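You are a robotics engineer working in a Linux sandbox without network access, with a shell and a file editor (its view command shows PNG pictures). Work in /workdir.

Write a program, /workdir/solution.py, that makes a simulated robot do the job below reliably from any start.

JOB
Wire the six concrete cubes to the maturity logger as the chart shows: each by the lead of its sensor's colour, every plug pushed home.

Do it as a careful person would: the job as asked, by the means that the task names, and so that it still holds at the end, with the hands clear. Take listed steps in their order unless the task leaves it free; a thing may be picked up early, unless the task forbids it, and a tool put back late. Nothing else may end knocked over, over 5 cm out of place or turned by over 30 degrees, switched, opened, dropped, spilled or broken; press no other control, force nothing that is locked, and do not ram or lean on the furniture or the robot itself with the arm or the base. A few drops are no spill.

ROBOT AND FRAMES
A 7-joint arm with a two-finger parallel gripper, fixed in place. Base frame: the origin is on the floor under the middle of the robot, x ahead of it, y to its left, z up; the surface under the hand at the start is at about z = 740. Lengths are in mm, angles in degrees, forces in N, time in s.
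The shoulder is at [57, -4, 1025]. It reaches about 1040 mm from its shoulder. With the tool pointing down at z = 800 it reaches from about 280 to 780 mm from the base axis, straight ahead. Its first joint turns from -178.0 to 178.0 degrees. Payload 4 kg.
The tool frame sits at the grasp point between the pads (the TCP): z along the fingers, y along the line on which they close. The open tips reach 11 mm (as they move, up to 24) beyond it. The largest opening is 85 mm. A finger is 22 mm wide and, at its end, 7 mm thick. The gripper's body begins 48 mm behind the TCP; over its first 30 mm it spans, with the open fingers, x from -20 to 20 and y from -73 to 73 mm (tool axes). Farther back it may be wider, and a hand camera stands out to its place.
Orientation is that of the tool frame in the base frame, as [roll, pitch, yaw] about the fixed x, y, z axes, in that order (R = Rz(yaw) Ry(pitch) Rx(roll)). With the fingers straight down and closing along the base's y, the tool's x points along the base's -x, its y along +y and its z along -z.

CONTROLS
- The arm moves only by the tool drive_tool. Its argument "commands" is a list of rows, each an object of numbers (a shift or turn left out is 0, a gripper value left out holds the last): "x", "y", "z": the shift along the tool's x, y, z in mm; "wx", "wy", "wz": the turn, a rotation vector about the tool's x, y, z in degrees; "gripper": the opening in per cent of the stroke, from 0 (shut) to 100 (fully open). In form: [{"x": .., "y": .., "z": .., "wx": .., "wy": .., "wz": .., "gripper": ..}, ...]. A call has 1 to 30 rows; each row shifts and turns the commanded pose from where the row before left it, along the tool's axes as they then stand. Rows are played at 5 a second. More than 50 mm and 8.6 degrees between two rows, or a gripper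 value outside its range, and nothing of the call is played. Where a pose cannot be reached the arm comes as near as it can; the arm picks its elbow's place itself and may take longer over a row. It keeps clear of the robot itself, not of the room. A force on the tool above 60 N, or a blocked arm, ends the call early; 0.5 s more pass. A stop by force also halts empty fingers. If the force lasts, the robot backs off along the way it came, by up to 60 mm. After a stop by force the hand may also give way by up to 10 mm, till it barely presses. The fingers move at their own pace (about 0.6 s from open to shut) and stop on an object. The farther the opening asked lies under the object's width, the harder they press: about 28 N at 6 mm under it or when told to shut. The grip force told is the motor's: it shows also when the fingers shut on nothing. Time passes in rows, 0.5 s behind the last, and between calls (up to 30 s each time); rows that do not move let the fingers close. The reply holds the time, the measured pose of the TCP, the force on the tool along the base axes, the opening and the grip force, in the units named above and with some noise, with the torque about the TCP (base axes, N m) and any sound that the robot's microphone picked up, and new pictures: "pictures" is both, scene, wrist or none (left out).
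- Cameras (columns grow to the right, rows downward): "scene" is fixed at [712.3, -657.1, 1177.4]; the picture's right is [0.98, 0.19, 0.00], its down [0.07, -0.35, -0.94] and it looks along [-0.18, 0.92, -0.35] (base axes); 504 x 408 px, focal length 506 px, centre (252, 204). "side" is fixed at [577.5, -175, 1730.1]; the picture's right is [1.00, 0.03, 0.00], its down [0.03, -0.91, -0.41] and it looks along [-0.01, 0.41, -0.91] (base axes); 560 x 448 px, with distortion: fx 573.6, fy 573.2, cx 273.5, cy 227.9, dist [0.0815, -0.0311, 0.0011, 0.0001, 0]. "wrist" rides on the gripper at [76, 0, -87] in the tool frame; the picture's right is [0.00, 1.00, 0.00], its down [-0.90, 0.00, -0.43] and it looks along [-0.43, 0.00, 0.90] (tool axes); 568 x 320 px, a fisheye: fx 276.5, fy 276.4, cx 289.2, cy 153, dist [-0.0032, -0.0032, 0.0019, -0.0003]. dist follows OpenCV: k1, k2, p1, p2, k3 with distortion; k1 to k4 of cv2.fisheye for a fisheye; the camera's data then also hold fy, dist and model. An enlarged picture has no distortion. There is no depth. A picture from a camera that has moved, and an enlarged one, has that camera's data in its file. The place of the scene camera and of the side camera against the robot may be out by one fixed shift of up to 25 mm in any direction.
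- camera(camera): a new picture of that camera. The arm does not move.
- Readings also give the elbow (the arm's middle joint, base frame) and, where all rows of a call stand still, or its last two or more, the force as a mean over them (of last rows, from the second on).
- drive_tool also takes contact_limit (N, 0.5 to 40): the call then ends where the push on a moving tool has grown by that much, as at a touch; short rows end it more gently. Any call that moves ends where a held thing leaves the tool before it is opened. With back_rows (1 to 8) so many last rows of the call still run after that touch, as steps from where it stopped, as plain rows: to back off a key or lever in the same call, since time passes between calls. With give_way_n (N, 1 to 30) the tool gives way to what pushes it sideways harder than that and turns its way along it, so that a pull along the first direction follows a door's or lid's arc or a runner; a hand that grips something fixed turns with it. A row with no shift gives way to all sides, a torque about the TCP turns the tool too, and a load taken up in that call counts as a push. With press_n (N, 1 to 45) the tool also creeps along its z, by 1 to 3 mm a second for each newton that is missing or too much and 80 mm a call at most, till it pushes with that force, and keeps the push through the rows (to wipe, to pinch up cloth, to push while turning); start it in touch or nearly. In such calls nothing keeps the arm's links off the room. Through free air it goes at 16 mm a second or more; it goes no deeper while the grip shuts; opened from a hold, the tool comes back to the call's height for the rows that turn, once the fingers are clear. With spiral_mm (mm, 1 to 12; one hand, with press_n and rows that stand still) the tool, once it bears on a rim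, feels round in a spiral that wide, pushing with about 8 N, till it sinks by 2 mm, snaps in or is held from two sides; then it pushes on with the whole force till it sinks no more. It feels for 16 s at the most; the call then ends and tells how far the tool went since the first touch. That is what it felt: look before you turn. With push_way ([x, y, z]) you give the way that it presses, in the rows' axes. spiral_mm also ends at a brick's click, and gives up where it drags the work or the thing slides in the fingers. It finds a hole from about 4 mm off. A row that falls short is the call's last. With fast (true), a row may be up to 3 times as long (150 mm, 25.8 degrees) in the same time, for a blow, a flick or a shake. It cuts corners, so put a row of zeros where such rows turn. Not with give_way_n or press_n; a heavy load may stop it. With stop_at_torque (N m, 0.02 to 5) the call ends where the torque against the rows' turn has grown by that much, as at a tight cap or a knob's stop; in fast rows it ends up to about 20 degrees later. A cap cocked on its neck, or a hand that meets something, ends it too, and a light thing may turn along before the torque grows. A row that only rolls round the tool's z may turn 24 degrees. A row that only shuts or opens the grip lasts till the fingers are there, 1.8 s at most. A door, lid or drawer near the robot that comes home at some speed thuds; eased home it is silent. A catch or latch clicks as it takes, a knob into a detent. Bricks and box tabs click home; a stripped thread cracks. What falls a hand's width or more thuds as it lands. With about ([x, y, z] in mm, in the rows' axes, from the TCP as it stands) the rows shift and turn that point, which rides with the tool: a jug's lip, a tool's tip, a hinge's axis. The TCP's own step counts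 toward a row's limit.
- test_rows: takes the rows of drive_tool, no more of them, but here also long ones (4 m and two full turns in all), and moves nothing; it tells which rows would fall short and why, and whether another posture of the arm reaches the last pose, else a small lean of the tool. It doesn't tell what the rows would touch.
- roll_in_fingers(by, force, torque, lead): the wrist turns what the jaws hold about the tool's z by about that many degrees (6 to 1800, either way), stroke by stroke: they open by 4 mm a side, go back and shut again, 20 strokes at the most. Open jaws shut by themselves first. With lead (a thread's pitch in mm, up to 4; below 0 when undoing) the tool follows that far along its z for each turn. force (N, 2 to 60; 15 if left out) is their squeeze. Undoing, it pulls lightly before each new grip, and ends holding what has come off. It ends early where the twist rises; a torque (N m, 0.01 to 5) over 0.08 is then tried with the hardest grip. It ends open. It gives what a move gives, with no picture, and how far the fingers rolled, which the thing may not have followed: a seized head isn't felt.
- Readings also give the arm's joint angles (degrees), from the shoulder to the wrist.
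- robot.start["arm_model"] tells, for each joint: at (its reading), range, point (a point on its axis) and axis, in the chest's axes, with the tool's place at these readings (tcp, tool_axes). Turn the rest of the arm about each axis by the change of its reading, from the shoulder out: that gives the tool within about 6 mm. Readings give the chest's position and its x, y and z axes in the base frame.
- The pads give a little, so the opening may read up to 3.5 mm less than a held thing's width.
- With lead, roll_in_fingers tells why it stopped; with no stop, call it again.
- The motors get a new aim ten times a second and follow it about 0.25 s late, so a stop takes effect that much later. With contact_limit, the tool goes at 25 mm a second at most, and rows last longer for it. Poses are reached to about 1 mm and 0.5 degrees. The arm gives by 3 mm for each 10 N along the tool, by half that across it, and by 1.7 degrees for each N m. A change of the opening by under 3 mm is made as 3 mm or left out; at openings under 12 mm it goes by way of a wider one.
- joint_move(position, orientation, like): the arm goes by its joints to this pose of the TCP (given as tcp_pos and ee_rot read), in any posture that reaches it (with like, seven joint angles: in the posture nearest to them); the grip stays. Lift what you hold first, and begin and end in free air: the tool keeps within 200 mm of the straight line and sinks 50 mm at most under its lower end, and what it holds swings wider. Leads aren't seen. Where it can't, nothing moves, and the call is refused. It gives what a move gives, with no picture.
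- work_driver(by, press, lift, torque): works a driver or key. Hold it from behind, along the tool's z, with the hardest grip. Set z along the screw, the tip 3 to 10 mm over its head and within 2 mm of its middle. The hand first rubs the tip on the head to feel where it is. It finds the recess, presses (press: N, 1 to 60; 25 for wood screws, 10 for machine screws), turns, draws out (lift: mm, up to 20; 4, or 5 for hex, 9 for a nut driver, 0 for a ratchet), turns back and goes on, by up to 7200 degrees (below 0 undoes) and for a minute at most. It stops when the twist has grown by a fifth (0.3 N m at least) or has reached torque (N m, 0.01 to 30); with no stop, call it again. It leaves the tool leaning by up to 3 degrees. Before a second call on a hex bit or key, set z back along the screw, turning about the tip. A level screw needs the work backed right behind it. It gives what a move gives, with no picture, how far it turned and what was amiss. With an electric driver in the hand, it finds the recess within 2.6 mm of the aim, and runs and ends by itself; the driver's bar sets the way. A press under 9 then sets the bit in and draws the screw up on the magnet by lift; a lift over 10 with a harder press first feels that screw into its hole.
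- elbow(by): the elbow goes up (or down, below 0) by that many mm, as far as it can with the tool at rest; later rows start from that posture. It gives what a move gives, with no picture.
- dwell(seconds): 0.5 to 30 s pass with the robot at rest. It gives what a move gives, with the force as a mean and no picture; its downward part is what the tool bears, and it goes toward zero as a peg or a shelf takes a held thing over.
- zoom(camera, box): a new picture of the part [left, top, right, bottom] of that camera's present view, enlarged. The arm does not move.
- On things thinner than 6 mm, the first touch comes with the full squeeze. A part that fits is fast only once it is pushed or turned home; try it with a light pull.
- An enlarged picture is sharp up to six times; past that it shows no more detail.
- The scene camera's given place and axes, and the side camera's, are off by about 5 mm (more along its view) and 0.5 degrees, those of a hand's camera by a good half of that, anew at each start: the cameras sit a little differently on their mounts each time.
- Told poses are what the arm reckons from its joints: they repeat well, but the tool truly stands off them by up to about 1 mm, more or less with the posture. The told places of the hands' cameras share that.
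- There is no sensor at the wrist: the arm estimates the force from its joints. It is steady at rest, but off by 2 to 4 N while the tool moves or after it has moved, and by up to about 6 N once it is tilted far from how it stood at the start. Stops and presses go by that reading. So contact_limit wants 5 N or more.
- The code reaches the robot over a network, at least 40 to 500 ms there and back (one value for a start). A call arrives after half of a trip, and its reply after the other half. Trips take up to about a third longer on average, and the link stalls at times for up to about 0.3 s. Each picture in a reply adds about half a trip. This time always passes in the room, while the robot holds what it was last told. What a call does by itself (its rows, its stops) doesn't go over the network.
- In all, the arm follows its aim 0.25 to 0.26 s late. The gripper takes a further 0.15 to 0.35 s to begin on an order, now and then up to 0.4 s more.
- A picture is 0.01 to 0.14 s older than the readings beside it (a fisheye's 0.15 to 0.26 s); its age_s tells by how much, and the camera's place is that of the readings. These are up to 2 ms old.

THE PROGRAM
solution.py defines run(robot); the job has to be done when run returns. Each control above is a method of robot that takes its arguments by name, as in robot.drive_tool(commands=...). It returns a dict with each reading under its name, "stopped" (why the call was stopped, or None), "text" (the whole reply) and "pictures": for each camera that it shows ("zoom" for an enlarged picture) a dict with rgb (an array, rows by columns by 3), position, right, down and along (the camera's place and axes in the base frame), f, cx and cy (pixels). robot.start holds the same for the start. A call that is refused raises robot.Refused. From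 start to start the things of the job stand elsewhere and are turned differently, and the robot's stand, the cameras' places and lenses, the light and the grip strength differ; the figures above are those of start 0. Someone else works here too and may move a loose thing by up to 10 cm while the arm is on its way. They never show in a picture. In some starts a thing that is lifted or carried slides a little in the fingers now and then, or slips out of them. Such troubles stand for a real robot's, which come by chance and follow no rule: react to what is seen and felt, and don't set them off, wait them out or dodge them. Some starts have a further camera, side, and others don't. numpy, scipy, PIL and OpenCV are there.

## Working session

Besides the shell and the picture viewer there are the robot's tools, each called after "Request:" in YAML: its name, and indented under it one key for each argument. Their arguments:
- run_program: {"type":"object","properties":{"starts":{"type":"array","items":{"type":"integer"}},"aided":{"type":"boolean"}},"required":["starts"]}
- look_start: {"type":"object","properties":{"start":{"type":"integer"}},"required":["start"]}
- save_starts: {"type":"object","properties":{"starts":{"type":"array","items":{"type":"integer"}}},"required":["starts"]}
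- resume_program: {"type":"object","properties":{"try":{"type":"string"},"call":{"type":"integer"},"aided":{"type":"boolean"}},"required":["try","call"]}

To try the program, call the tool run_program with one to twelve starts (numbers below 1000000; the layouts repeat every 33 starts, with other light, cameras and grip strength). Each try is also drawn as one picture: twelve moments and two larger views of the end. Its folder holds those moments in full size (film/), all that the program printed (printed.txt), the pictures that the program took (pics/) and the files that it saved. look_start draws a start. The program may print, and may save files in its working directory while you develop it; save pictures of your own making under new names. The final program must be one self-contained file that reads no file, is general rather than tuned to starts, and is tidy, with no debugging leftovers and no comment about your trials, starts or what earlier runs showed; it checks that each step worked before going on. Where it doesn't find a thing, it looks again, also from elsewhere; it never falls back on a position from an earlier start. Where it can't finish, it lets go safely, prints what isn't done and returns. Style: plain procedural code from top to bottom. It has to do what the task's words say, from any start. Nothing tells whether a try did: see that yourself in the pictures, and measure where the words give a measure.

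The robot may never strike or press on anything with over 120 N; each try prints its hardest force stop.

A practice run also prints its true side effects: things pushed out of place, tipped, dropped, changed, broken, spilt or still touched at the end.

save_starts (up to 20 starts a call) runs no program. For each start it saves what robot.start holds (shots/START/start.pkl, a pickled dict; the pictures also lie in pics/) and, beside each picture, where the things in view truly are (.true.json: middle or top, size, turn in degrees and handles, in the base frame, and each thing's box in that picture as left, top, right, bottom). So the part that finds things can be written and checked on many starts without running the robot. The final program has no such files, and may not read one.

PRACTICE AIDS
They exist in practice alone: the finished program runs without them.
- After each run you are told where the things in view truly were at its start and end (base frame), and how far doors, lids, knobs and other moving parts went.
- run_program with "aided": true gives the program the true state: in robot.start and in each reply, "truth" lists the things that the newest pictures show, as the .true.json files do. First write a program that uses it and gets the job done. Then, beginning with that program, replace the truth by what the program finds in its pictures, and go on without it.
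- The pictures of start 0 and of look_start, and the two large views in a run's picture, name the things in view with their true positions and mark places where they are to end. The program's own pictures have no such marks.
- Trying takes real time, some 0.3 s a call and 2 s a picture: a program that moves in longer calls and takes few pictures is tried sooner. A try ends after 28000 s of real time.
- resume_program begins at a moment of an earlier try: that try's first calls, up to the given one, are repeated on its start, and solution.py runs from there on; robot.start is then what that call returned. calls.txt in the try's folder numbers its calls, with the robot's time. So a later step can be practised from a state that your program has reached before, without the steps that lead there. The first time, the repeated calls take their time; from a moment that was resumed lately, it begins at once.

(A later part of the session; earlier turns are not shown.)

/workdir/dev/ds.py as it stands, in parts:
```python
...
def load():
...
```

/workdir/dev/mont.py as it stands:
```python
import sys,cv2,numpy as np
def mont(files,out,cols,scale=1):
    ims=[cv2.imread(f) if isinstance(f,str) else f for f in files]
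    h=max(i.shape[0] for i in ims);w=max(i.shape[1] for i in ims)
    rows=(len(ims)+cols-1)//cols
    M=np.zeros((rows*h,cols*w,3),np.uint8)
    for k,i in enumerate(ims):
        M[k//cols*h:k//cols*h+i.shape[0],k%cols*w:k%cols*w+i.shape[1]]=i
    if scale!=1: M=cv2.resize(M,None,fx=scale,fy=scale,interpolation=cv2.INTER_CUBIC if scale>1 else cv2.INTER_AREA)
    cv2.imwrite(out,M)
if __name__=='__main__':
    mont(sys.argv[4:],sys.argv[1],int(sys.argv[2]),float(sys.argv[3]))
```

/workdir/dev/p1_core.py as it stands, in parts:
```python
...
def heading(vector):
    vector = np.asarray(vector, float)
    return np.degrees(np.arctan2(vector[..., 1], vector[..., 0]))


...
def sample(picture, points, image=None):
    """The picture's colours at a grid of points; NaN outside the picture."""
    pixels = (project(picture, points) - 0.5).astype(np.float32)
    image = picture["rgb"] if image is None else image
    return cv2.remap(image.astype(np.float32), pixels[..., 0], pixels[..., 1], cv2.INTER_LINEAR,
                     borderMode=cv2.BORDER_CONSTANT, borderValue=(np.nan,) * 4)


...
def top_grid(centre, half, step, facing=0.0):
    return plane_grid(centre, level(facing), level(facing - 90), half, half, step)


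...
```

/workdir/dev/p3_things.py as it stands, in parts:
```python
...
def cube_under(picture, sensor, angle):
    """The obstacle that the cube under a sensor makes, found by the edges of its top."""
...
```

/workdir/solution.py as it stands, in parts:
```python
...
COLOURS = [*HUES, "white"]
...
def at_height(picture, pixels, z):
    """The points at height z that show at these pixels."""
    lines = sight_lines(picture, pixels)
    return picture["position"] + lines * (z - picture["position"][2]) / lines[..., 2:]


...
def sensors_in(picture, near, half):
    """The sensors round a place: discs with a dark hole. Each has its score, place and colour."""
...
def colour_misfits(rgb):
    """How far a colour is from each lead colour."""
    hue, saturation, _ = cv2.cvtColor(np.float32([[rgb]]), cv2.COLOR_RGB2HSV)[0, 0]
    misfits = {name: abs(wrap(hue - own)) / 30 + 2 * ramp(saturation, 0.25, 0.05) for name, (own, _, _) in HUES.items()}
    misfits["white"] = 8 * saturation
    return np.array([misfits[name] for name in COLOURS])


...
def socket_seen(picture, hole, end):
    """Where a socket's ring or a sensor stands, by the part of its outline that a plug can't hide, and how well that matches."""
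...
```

View /workdir/runs/031_start235/film.png

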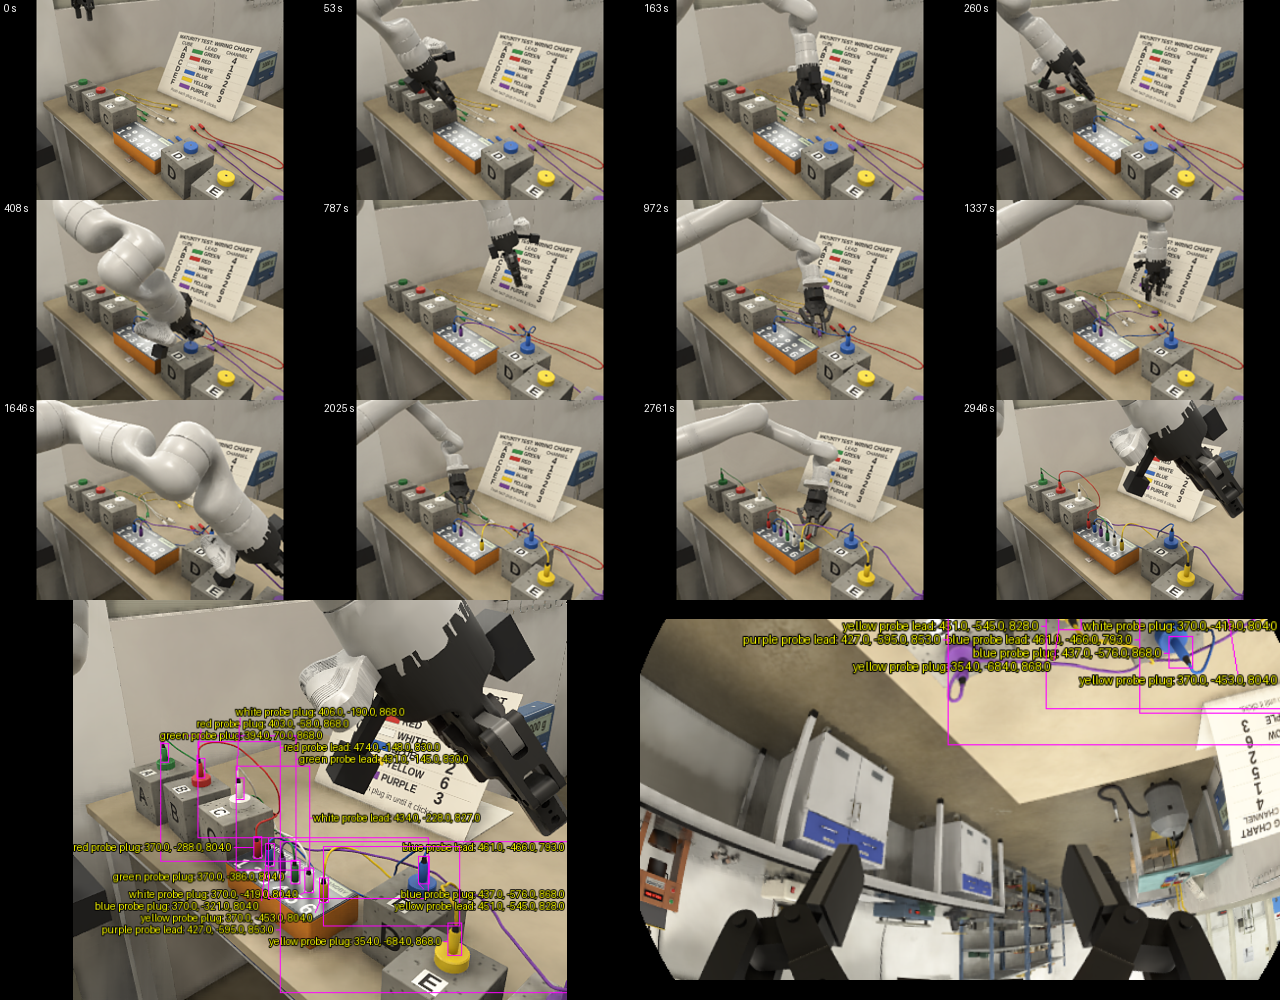

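View /workdir/dev/a.png

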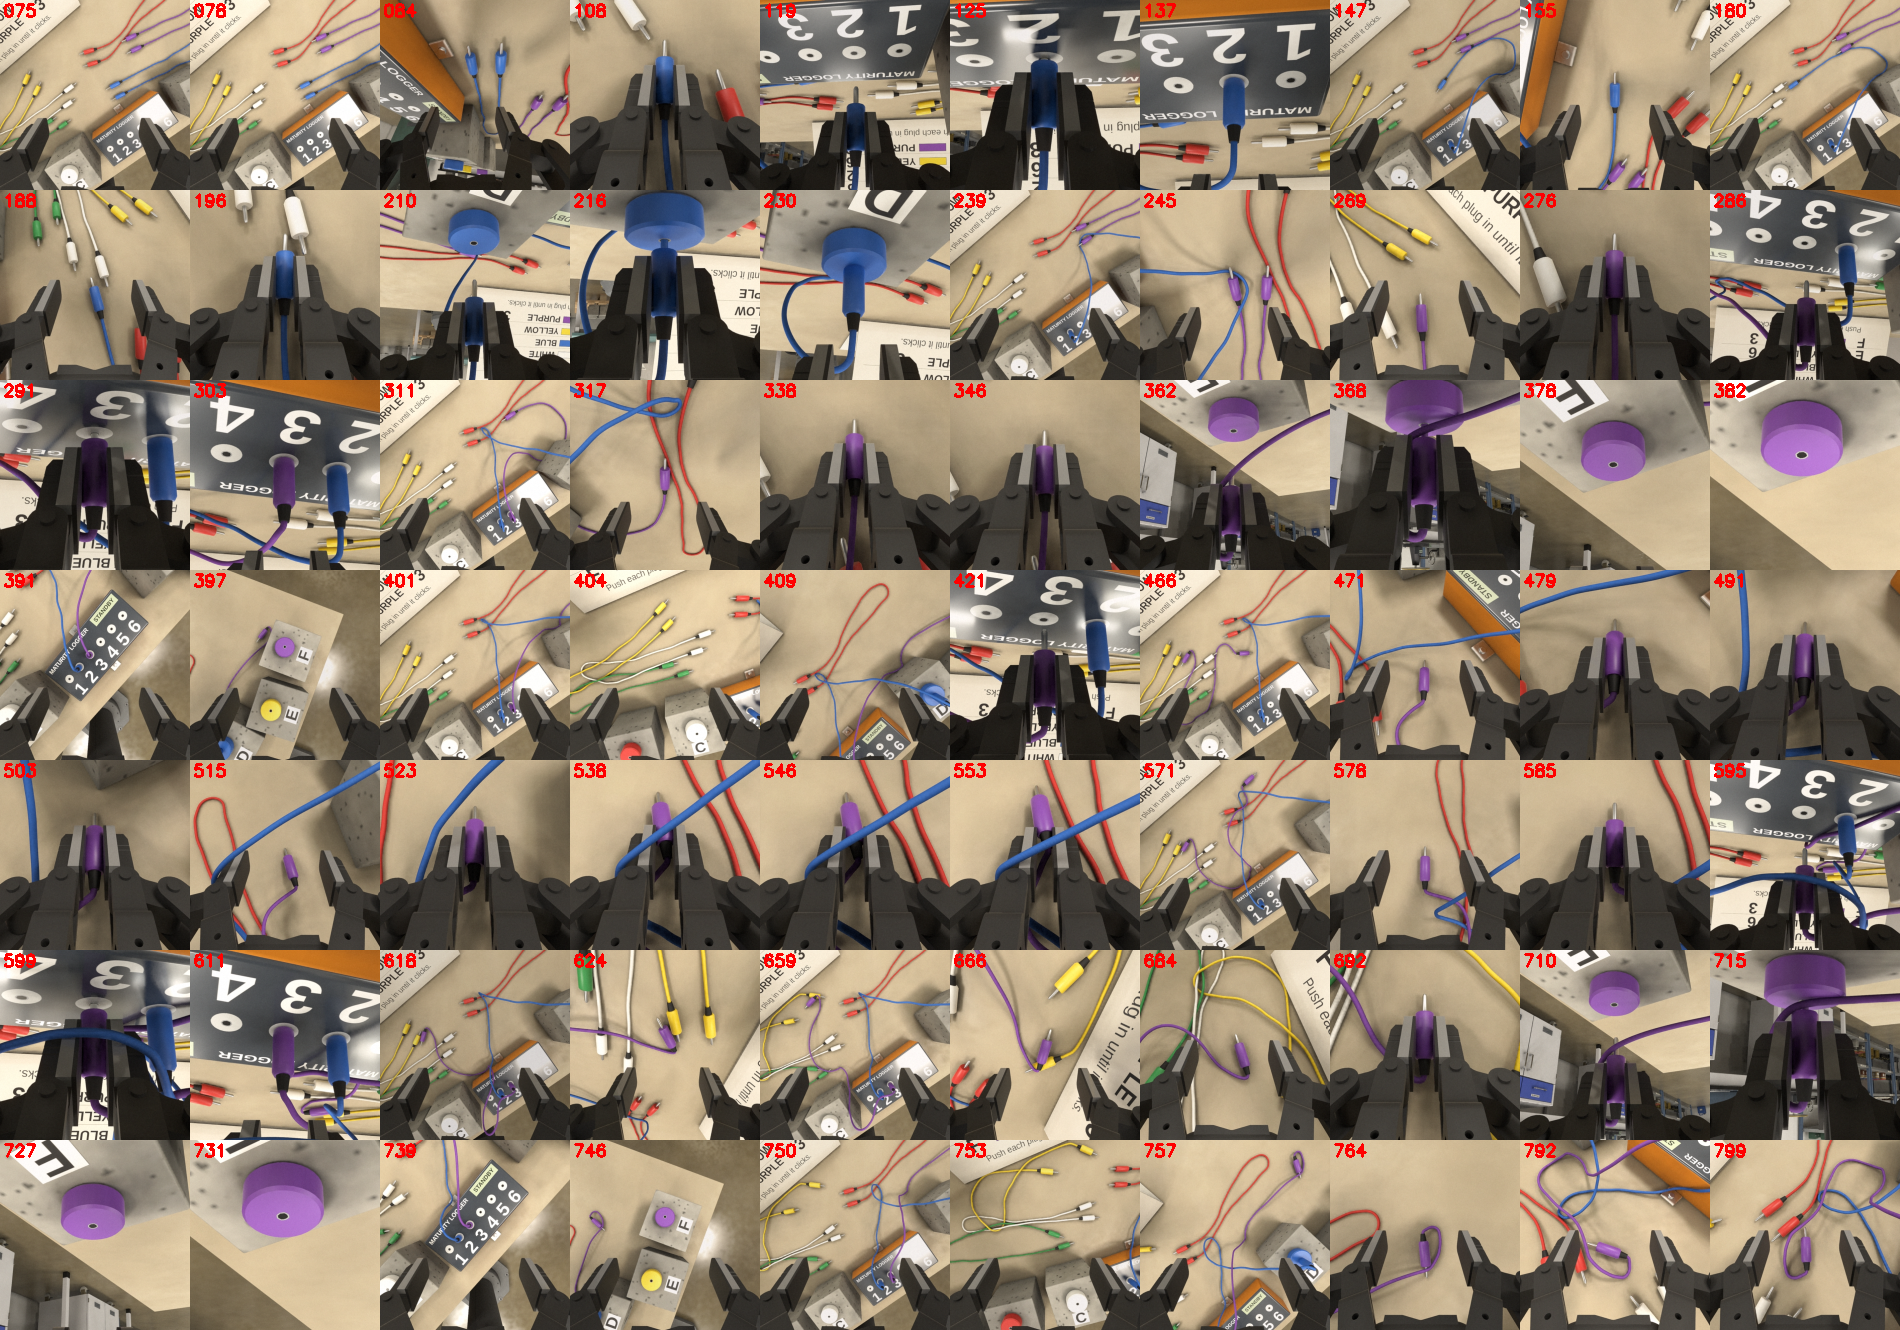

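View /workdir/dev/b.png

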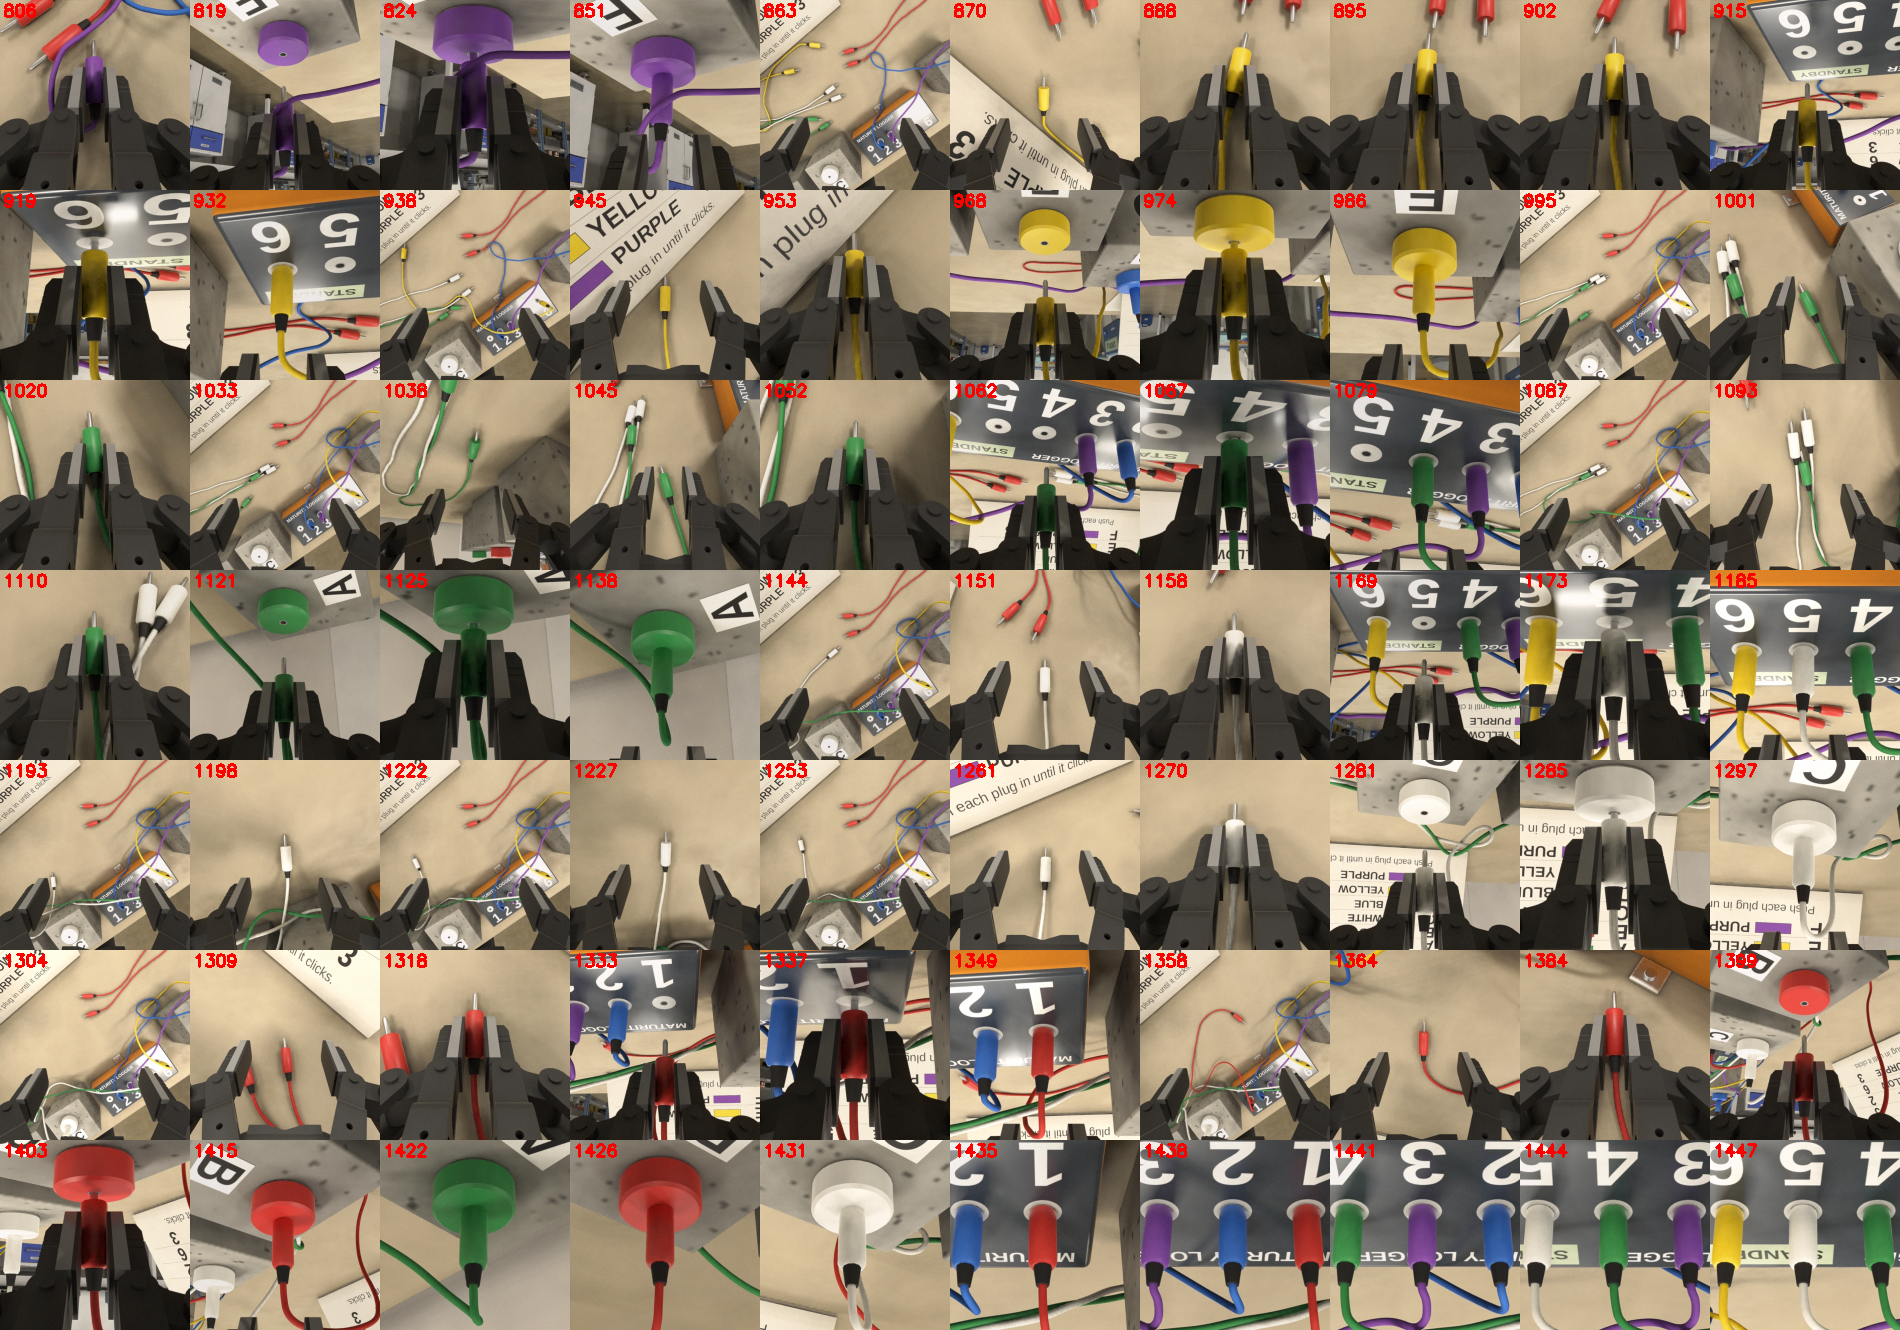

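```bash
cd /workdir; cat > dev/moved.py <<'E'
import sys,glob,json,cv2,numpy as np
sys.path.insert(0,'/workdir'); sys.dont_write_bytecode=True
import solution as s
def pic(f):
    m=json.load(open(f[:-4]+'.json')); m['rgb']=cv2.imread(f)[...,::-1].copy()
    for k in('position','right','down','along'): m[k]=np.array(m[k],float)
    return m
def zooms(run): return sorted(glob.glob(run+'/pics/*zoom.png'),key=lambda f:int(f.split('/')[-1].split('_')[0]))
E
cat runs/031_start235/pics/210_zoom.json; echo; cd dev; python3 - <<'E'
from moved import *
run='/workdir/runs/031_start235'
fs=zooms(run)
for f in fs[7:10]:
    p=pic(f); c=s.at_height(p,[p['cx'],p['cy']],s.SENSOR_TOP)
    print(f[-12:],[(s.COLOURS[s.colour_misfits(x['rgb']).argmin()],x['place'][:2].round().tolist(),round(float(x['score']),2)) for x in s.sensors_in(p,c,240) if x['score']>.55])
for n in (210,216,230):
    p=pic(run+'/pics/%d_zoom.png'%n)
    for guess in ([400,-560],[420,-570],[437,-576],[390,-550]):
        print(n,guess,[np.round(v,2) for v in s.socket_seen(p,np.array([*guess,s.SENSOR_TOP]),'sensor')])
E
sed -n 180,235p ../runs/031_start235/calls.txt | tr '\n' ';'
```

```text
{"position": [252.1, -586.9, 946.7], "right": [-0.2611, 0.9653, -0.0014], "down": [0.4064, 0.1112, 0.9069], "along": [0.8756, 0.2363, -0.4213], "f": 662.2, "cx": 287.9, "cy": 257.7, "age_s": 0.192}
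048_zoom.png [('red', [399.0, -56.0], 0.97), ('white', [401.0, -186.0], 0.97), ('green', [389.0, 70.0], 0.91)]
055_zoom.png [('yellow', [351.0, -680.0], 0.98), ('blue', [379.0, -552.0], 0.96), ('purple', [371.0, -798.0], 0.94)]
061_zoom.png []
210 [400, -560] [array([ 387.6, -552.6,  855.3]), np.float32(0.33)]
210 [420, -570] [array([ 410.8, -584. ,  855.3]), np.float32(0.18)]
210 [437, -576] [array([ 451. , -565.4,  855.3]), np.float32(0.29)]
210 [390, -550] [array([ 385.4, -552.8,  855.3]), np.float32(0.69)]
216 [400, -560] [array([ 387.8, -552.8,  855.3]), np.float32(0.32)]
216 [420, -570] [array([ 432.4, -584. ,  855.3]), np.float32(0.13)]
216 [437, -576] [array([ 434. , -582.6,  855.3]), np.float32(0.17)]
216 [390, -550] [array([ 384.6, -553.2,  855.3]), np.float32(0.62)]
230 [400, -560] [array([ 406.6, -546. ,  855.3]), np.float32(0.31)]
230 [420, -570] [array([ 418.2, -556.6,  855.3]), np.float32(0.11)]
230 [437, -576] [array([ 451. , -562.2,  855.3]), np.float32(0.41)]
230 [390, -550] [array([ 385.6, -552.6,  855.3]), np.float32(0.68)]
180 414.1 s zoom;181 415.9 s drive_tool;182 417.5 s drive_tool;183 419.6 s drive_tool;184 420.9 s dwell;185 422.9 s drive_tool;186 424.9 s drive_tool;187 426.9 s drive_tool;188 429.0 s drive_tool;189 431.0 s drive_tool;190 433.2 s drive_tool;191 434.8 s drive_tool;192 436.1 s dwell;193 436.4 s zoom;194 439.7 s joint_move;195 443.4 s joint_move;196 446.6 s joint_move;197 451.3 s joint_move;198 457.8 s joint_move;199 460.0 s drive_tool;200 461.3 s dwell;201 461.6 s zoom;202 467.5 s drive_tool;203 473.1 s joint_move;204 475.2 s joint_move;205 476.7 s drive_tool;206 478.0 s dwell;207 478.3 s zoom;208 481.3 s drive_tool;209 483.9 s drive_tool;210 486.6 s drive_tool;211 487.6 s drive_tool;212 488.8 s drive_tool;213 490.8 s drive_tool;214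 492.4 s drive_tool;215 495.0 s joint_move;216 496.9 s joint_move;217 498.9 s joint_move;218 502.1 s drive_tool;219 503.1 s drive_tool;220 505.2 s drive_tool;221 506.2 s drive_tool;222 508.5 s drive_tool;223 510.3 s drive_tool;224 512.8 s drive_tool;225 515.2 s joint_move;226 516.5 s joint_move;227 518.0 s drive_tool;228 519.3 s dwell;229 519.6 s zoom;230 521.8 s drive_tool;231 524.4 s drive_tool;232 527.0 s drive_tool;233 528.2 s drive_tool;234 530.0 s drive_tool;235 531.4 s dwell;
```

```bash
cd /workdir/dev; python3 - <<'E'
from moved import *
from mont import mont
run='/workdir/runs/031_start235'
fs=zooms(run)
for f in fs[12:]:
    p=pic(f)
    if p['along'][2]<-0.8 and p['position'][2]>980:
        r=[x for x in s.sensors_in(p,np.array([410,-560,s.SENSOR_TOP]),90) if x['score']>.4]
        print(f.split('/')[-1],np.round(p['position']),[(x['place'][:2].round().tolist(),round(float(x['score']),2)) for x in r])
ims=[]
for n in (180,230,239,311,397,409):
    i=cv2.resize(cv2.imread(run+'/pics/%d_zoom.png'%n),(520,520));cv2.putText(i,str(n),(5,30),0,1,(0,0,255),2);ims.append(i)
mont(ims,'a.png',3)
E
ls ../runs/031_start235/film
```

```text
075_zoom.png [ 545. -369. 1125.] []
078_zoom.png [ 546. -369. 1125.] []
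147_zoom.png [ 545. -369. 1125.] []
180_zoom.png [ 546. -369. 1124.] []
239_zoom.png [ 545. -369. 1125.] []
311_zoom.png [ 546. -369. 1124.] []
391_zoom.png [ 370. -369. 1056.] []
397_zoom.png [ 356. -760. 1101.] []
401_zoom.png [ 545. -369. 1125.] []
404_zoom.png [ 570. -189. 1074.] []
409_zoom.png [ 571. -549. 1074.] [([415.0, -579.0], 0.55), ([470.0, -480.0], 0.51)]
466_zoom.png [ 546. -369. 1125.] []
571_zoom.png [ 546. -369. 1124.] []
618_zoom.png [ 546. -368. 1124.] []
659_zoom.png [ 545. -369. 1124.] []
739_zoom.png [ 370. -370. 1056.] []
746_zoom.png [ 355. -760. 1101.] []
750_zoom.png [ 546. -369. 1124.] []
753_zoom.png [ 570. -189. 1075.] []
757_zoom.png [ 571. -548. 1075.] [([470.0, -480.0], 0.5), ([442.0, -577.0], 0.49)]
863_zoom.png [ 545. -369. 1124.] []
938_zoom.png [ 546. -370. 1124.] []
995_zoom.png [ 545. -369. 1124.] []
1033_zoom.png [ 545. -369. 1125.] []
1087_zoom.png [ 545. -369. 1125.] []
1144_zoom.png [ 545. -369. 1124.] []
1193_zoom.png [ 545. -368. 1125.] []
1222_zoom.png [ 545. -369. 1125.] []
1253_zoom.png [ 545. -369. 1125.] []
1304_zoom.png [ 544. -369. 1125.] []
1358_zoom.png [ 545. -369. 1125.] []
1460_zoom.png [ 381. -552. 1154.] [([433.0, -573.0], 0.9)]
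00_0s.png
01_53s.png
02_163s.png
03_260s.png
04_408s.png
05_787s.png
06_972s.png
07_1337s.png
08_1646s.png
09_2025s.png
10_2761s.png
11_2946s.png
```

View /workdir/dev/a.png

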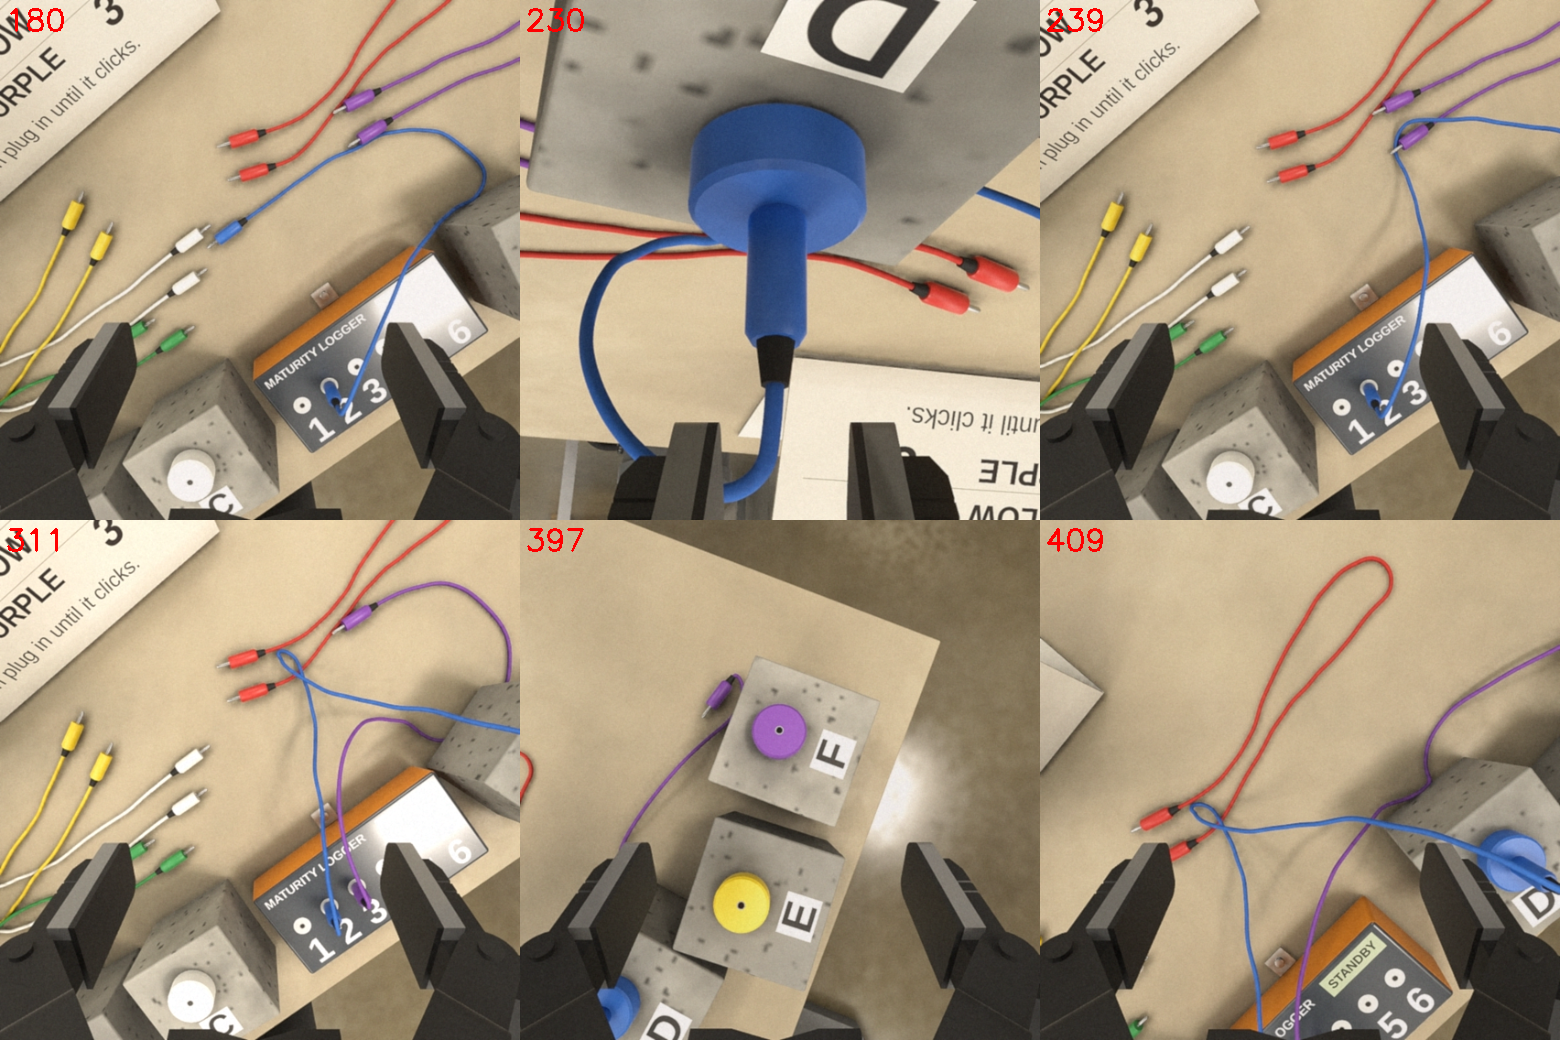

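```bash
cd /workdir/dev; python3 - <<'E'
from moved import *
from mont import mont
run='/workdir/runs/031_start235'
ims=[]
for n,g in ((55,[379,-552]),(1460,[433,-573])):
    p=pic(run+'/pics/%03d_zoom.png'%n)
    c,ax,h=s.cube_under(p,np.array([*g,s.SENSOR_TOP]),-90)
    print(n,c.round(),s.heading(ax[:,0]).round())
    grid=s.top_grid(np.array([400,-560,s.CUBE_TOP]),130,0.5)
    im=np.nan_to_num(s.sample(p,grid)).astype(np.uint8)[...,::-1].copy()
    pts=[(c+ax@np.array([a,b,0])*50)[:2] for a,b in((1,1),(1,-1),(-1,-1),(-1,1))]
    cv2.polylines(im,[np.int32([((q-grid[0,0,:2])*[2,-2]) for q in pts])],True,(0,0,255),1)
    ims.append(im)
mont(ims,'a.png',2)
import re
for run in sorted(glob.glob('/workdir/runs/031_start*')):
    out={}
    for f in zooms(run)[7:10]:
        p=pic(f); c=s.at_height(p,[p['cx'],p['cy']],s.SENSOR_TOP)
        if p['along'][2]>-0.8: continue
        for x in s.sensors_in(p,c,240):
            if x['score']>.75: out.setdefault(s.COLOURS[s.colour_misfits(x['rgb']).argmin()][0],x['place'][:2].round().tolist())
    print(run[-3:],out)
E
```

```text
55 [ 368. -550.  790.] -96.0
1460 [ 421. -574.  790.] -88.0
232 {'r': [275.0, 475.0], 'g': [180.0, 561.0], 'w': [355.0, 375.0], 'y': [694.0, 6.0], 'p': [818.0, -43.0], 'b': [599.0, 101.0]}
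235 {'r': [399.0, -56.0], 'w': [401.0, -186.0], 'g': [389.0, 70.0], 'y': [351.0, -680.0], 'b': [379.0, -552.0], 'p': [371.0, -798.0]}
236 {'w': [338.0, -183.0], 'r': [339.0, -49.0], 'g': [329.0, 77.0], 'y': [343.0, -681.0], 'p': [333.0, -817.0], 'b': [362.0, -546.0]}
238 {'r': [372.0, 91.0], 'w': [336.0, -31.0], 'g': [319.0, 218.0], 'y': [330.0, -513.0], 'p': [320.0, -654.0], 'b': [362.0, -394.0]}
241 {'r': [257.0, 384.0], 'g': [192.0, 497.0], 'w': [371.0, 322.0], 'y': [717.0, -36.0], 'b': [656.0, 72.0], 'p': [781.0, -155.0]}
243 {'r': [369.0, -17.0], 'w': [329.0, -141.0], 'g': [308.0, 110.0], 'y': [319.0, -641.0], 'b': [345.0, -516.0], 'p': [343.0, -764.0]}
244 {'w': [333.0, -34.0], 'r': [351.0, 92.0], 'g': [329.0, 225.0], 'y': [327.0, -538.0], 'b': [348.0, -417.0], 'p': [355.0, -666.0]}
245 {'r': [379.0, 88.0], 'w': [357.0, -42.0], 'g': [394.0, 221.0], 'y': [356.0, -541.0], 'b': [355.0, -405.0], 'p': [372.0, -660.0]}
246 {'r': [383.0, -61.0], 'g': [397.0, 65.0], 'w': [363.0, -187.0], 'y': [406.0, -673.0], 'b': [356.0, -552.0], 'p': [356.0, -821.0]}
247 {'r': [322.0, 387.0], 'w': [382.0, 262.0], 'g': [210.0, 461.0], 'y': [754.0, -82.0], 'b': [662.0, 21.0], 'p': [852.0, -152.0]}
248 {'r': [286.0, 428.0], 'w': [396.0, 344.0], 'g': [206.0, 524.0], 'y': [716.0, -24.0], 'b': [649.0, 92.0], 'p': [844.0, -97.0]}
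249 {'r': [298.0, 427.0], 'g': [244.0, 554.0], 'w': [384.0, 322.0], 'y': [745.0, -21.0], 'b': [644.0, 72.0], 'p': [832.0, -109.0]}
```

View /workdir/dev/a.png

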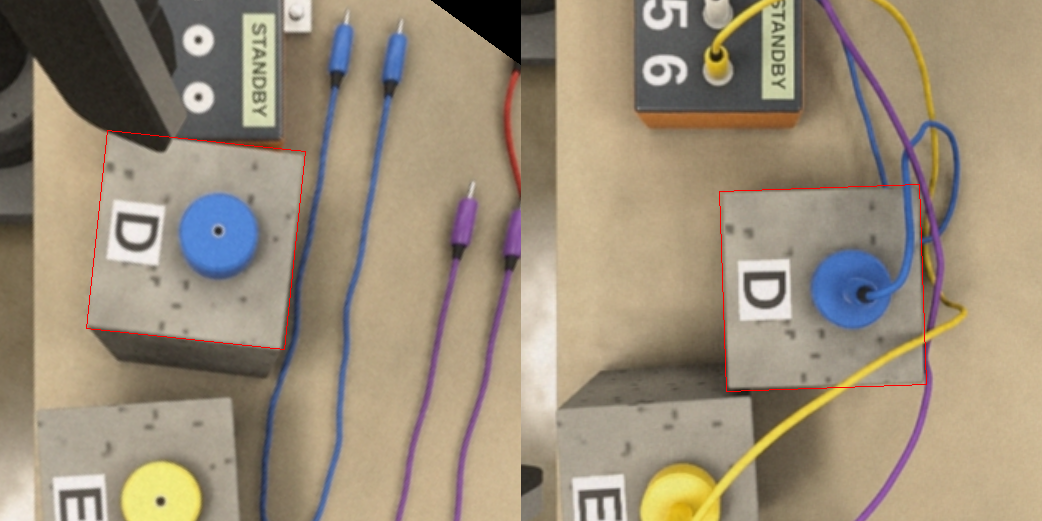

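```bash
cd /workdir/dev; python3 - <<'E'
from moved import *
from mont import mont
run='/workdir/runs/031_start235'
fs=zooms(run)
calls=[l.split() for l in open(run+'/calls.txt')]
zc=[(int(c[0]),c[1]) for c in calls if c[-1]=='zoom']
print(len(fs),len(zc))
for f,c in list(zip(fs,zc))[26:68]: print(f.split('/')[-1][:-9],c,np.round(pic(f)['position']),end=' | ')
ims=[]
for n in (245,269,276,286,291,303,311,317):
    i=cv2.resize(cv2.imread(run+'/pics/%d_zoom.png'%n),(440,440));cv2.putText(i,str(n),(5,30),0,1,(0,0,255),2);ims.append(i)
mont(ims,'a.png',4)
E
echo; grep -h "moved" ../runs/02[37]_start*/log.txt ../runs/030_start*/log.txt | cut -c1-150
```

```text
158 158
230 (193, '436.4') [ 234. -590.  950.] | 239 (201, '461.6') [ 545. -369. 1125.] | 245 (207, '478.3') [ 555. -433.  904.] | 269 (229, '519.6') [ 601. -319.  931.] | 276 (236, '531.7') [ 590. -335.  878.] | 286 (245, '556.3') [ 242. -387.  882.] | 291 (250, '564.6') [ 241. -386.  842.] | 303 (261, '582.9') [ 224. -389.  894.] | 311 (268, '606.9') [ 546. -369. 1124.] | 317 (274, '624.1') [ 584. -418.  891.] | 338 (294, '663.0') [ 600. -357.  878.] | 346 (301, '672.9') [ 604. -350.  878.] | 362 (317, '702.9') [ 254. -737.  943.] | 368 (322, '711.3') [ 257. -736.  909.] | 378 (332, '727.0') [ 244. -729.  972.] | 382 (336, '733.3') [ 222. -716.  992.] | 391 (344, '752.4') [ 370. -369. 1056.] | 397 (350, '764.6') [ 356. -760. 1101.] | 401 (354, '773.4') [ 545. -369. 1125.] | 404 (357, '781.4') [ 570. -189. 1074.] | 409 (361, '790.5') [ 571. -549. 1074.] | 421 (372, '830.4') [ 244. -387.  857.] | 466 (415, '946.5') [ 546. -369. 1125.] | 471 (420, '962.8') [ 535. -353.  931.] | 479 (427, '975.3') [ 537. -353.  878.] | 491 (439, '999.7') [ 521. -440.  878.] | 503 (451, '1019.6') [ 500. -479.  878.] | 515 (462, '1038.6')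 [ 553. -535.  931.] | 523 (470, '1052.2') [ 536. -534.  877.] | 538 (485, '1075.8') [ 642. -473.  878.] | 546 (492, '1086.5') [ 640. -491.  878.] | 553 (499, '1098.2') [ 638. -508.  878.] | 571 (517, '1135.1') [ 546. -369. 1124.] | 578 (523, '1151.3') [ 643. -458.  931.] | 585 (530, '1163.9') [ 644. -459.  878.] | 595 (540, '1186.5') [ 242. -387.  882.] | 599 (544, '1193.8') [ 241. -388.  843.] | 611 (555, '1212.3') [ 224. -392.  896.] | 618 (562, '1225.9') [ 546. -368. 1124.] | 624 (568, '1243.8') [ 600. -151.  892.] | 659 (602, '1323.3') [ 545. -369. 1124.] | 666 (608, '1341.9') [ 651. -242.  903.] | 
1360 #90 moved {'r': 1, 'w': 2, 'g': 6}
1365 #91 moved {'w': 5}
1370 #92 moved {'y': 2, 'b': 2, 'p': 2}
1316 #86 moved {'r': 1, 'w': 1, 'g': 2}
1323 #87 moved {'w': None}
1337 #88 moved {'y': 2, 'b': 1, 'p': 3}
1422 #88 moved {'r': 3, 'g': 1, 'w': 61}
1426 #89 moved {}
1453 #91 moved {'y': 44, 'b': 2, 'p': 5}
2217 #155 moved {'r': 2, 'g': 2, 'w': 2}
2243 #157 moved {}
2254 #158 moved {'y': 2, 'b': 1, 'p': 2}
2356 #165 moved {'r': 3, 'g': 2, 'w': 2}
2370 #167 moved {}
2382 #168 moved {'y': 1, 'b': 1, 'p': 2}
2489 #175 moved {'r': 1, 'g': 2, 'w': 70}
2494 #176 moved {}
2499 #177 moved {'y': 2, 'b': 1, 'p': 2}
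1547 #100 moved {'r': 2, 'w': 1, 'g': 2}
1552 #101 moved {}
1558 #102 moved {'y': 2, 'b': 2, 'p': 2}
2084 #114 moved {'r': 2, 'g': 7, 'w': 2}
2089 #115 moved {'b': 4}
2094 #116 moved {'y': 1, 'p': 3, 'b': 2}
1673 #108 moved {'w': 2, 'r': 3, 'g': 2}
1679 #109 moved {'w': None}
1700 #111 moved {'y': 2, 'b': 1, 'p': 2}
1844 #125 moved {'w': 1, 'r': 3, 'g': 2}
1849 #126 moved {'w': 32}
1870 #128 moved {'y': 2, 'b': 1, 'p': 2}
2010 #142 moved {'w': 2, 'r': 3, 'g': 2}
2016 #143 moved {'w': None}
2037 #145 moved {'y': 2, 'b': 1, 'p': 2}
1918 #119 moved {'r': 4, 'g': 1, 'w': 4}
1924 #120 moved {'b': 0}
1936 #121 moved {'y': 1, 'b': 2, 'p': 4}
2212 #143 moved {'r': 3, 'g': 2, 'w': 5}
2217 #144 moved {'b': 1}
2226 #145 moved {'y': 2, 'b': 1, 'p': 2}
1649 #112 moved {'r': 6, 'w': 16, 'g': 1}
1665 #113 moved {'b': 1}
1677 #114 moved {'y': 0, 'p': 3, 'b': 2}
1566 #99 moved {'r': 1, 'w': 1, 'g': 3}
1570 #100 moved {'w': 35}
1576 #101 moved {'y': 3, 'b': 3, 'p': 2}
1740 #105 moved {'r': 1, 'w': 1, 'g': 8}
1744 #106 moved {'b': 2}
1749 #107 moved {'y': 1, 'b': 2, 'p': 3}
1448 #92 moved {'r': 2, 'w': 1, 'g': 2}
1454 #93 moved {'w': 2}
1459 #94 moved {'y': 2, 'p': 2, 'b': 1}
1496 #116 moved {'r': 1, 'y': 1, 'b': 1, 'p': 1, 'g': 1, 'w': 1}
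1920 #129 moved {'y': 1, 'r': 0, 'w': 1, 'b': 1, 'p': 2, 'g': 1}
1949 #132 moved {'y': 1, 'r': 2, 'w': 2, 'b': 1, 'p': 1, 'g': 2}
4080 #383 moved {'y': 1, 'r': 1, 'b': 1, 'p': 1, 'w': 1, 'g': 1}
2625 #213 moved {'y': 1, 'w': 1, 'r': 4, 'b': 7, 'p': 0, 'g': 1}
4157 #309 moved {'y': 0, 'w': 2, 'r': 16, 'b': 2, 'p': 0, 'g': 7}
2962 #275 moved {'y': 31, 'w': 1, 'r': 1, 'b': 1, 'p': 36, 'g': 1}
2320 #147 moved {'y': 0, 'r': 0, 'w': 9, 'b': 70, 'p': 1, 'g': 1}
1912 #148 moved {'y': 0, 'r': 1, 'w': 2, 'b': 0, 'p': 0, 'g': 1}
10296 #1035 moved {'y': 1, 'r': 30, 'b': 0, 'p': 0, 'g': 61, 'w': 0}
1613 #117 moved {'y': 1, 'r': 1, 'w': 2, 'b': 1, 'p': 1, 'g': 1}
7941 #749 moved {'y': 11, 'r': 2, 'p': 3, 'b': 3, 'w': 0, 'g': 13}
1991 #127 moved {'y': 1, 'r': 1, 'b': 1, 'p': 2, 'w': 1, 'g': 1}
1506 #112 moved {'y': 1, 'r': 1, 'b': 1, 'p': 2, 'g': 1, 'w': 1}
1743 #112 moved {'y': 1, 'r': 1, 'w': 1, 'b': 1, 'p': 0, 'g': 2}
1846 #115 moved {'y': 0, 'r': 1, 'w': 0, 'b': 1, 'p': 0, 'g': 1}
1604 #114 moved {'y': 1, 'r': 1, 'w': 1, 'b': 1, 'p': 2, 'g': 1}
2045 #137 moved {'y': 1, 'r': 0, 'w': 1, 'p': 1, 'b': 2, 'g': 0}
1612 #120 moved {'y': 0, 'r': 1, 'b': 1, 'p': 1, 'w': 0, 'g': 1}
2369 #162 moved {'y': 0, 'r': 1, 'b': 1, 'p': 1, 'g': 1, 'w': 1}
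1623 #120 moved {'y': 1, 'r': 1, 'p': 2, 'b': 1, 'w': 1, 'g': 2}
1775 #116 moved {'y': 1, 'r': 1, 'w': 1, 'b': 1, 'p': 2, 'g': 1}
2256 #146 moved {'y': 6, 'r': 1, 'b': 1, 'p': 1, 'g': 1, 'w': 0}
1705 #113 moved {'y': 0, 'w': 0, 'r': 1, 'b': 0, 'p': 0, 'g': 0}
```

View /workdir/dev/a.png

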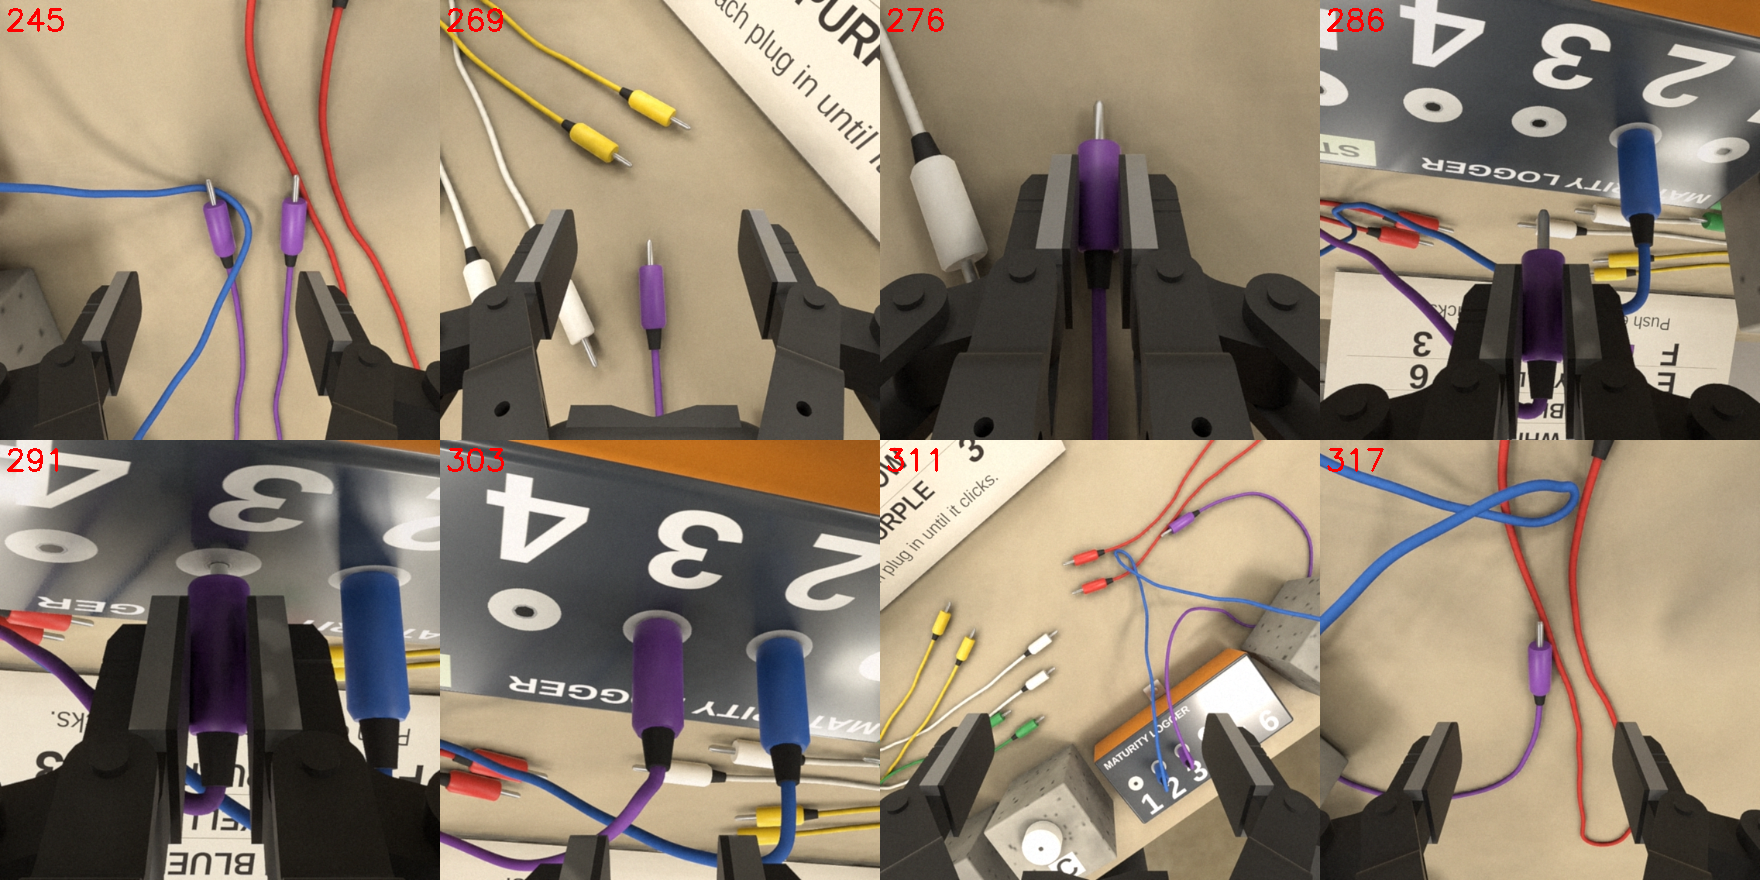

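```bash
cd /workdir; cat > solution.py <<'E'
def run(robot):
    print({k: robot.start[k] for k in ("t", "tcp_pos", "ee_rot", "wrist_force", "gripper_width")})
    robot.camera(camera="wrist")
    robot.camera(camera="scene")
E
```

```text
(no output)
```

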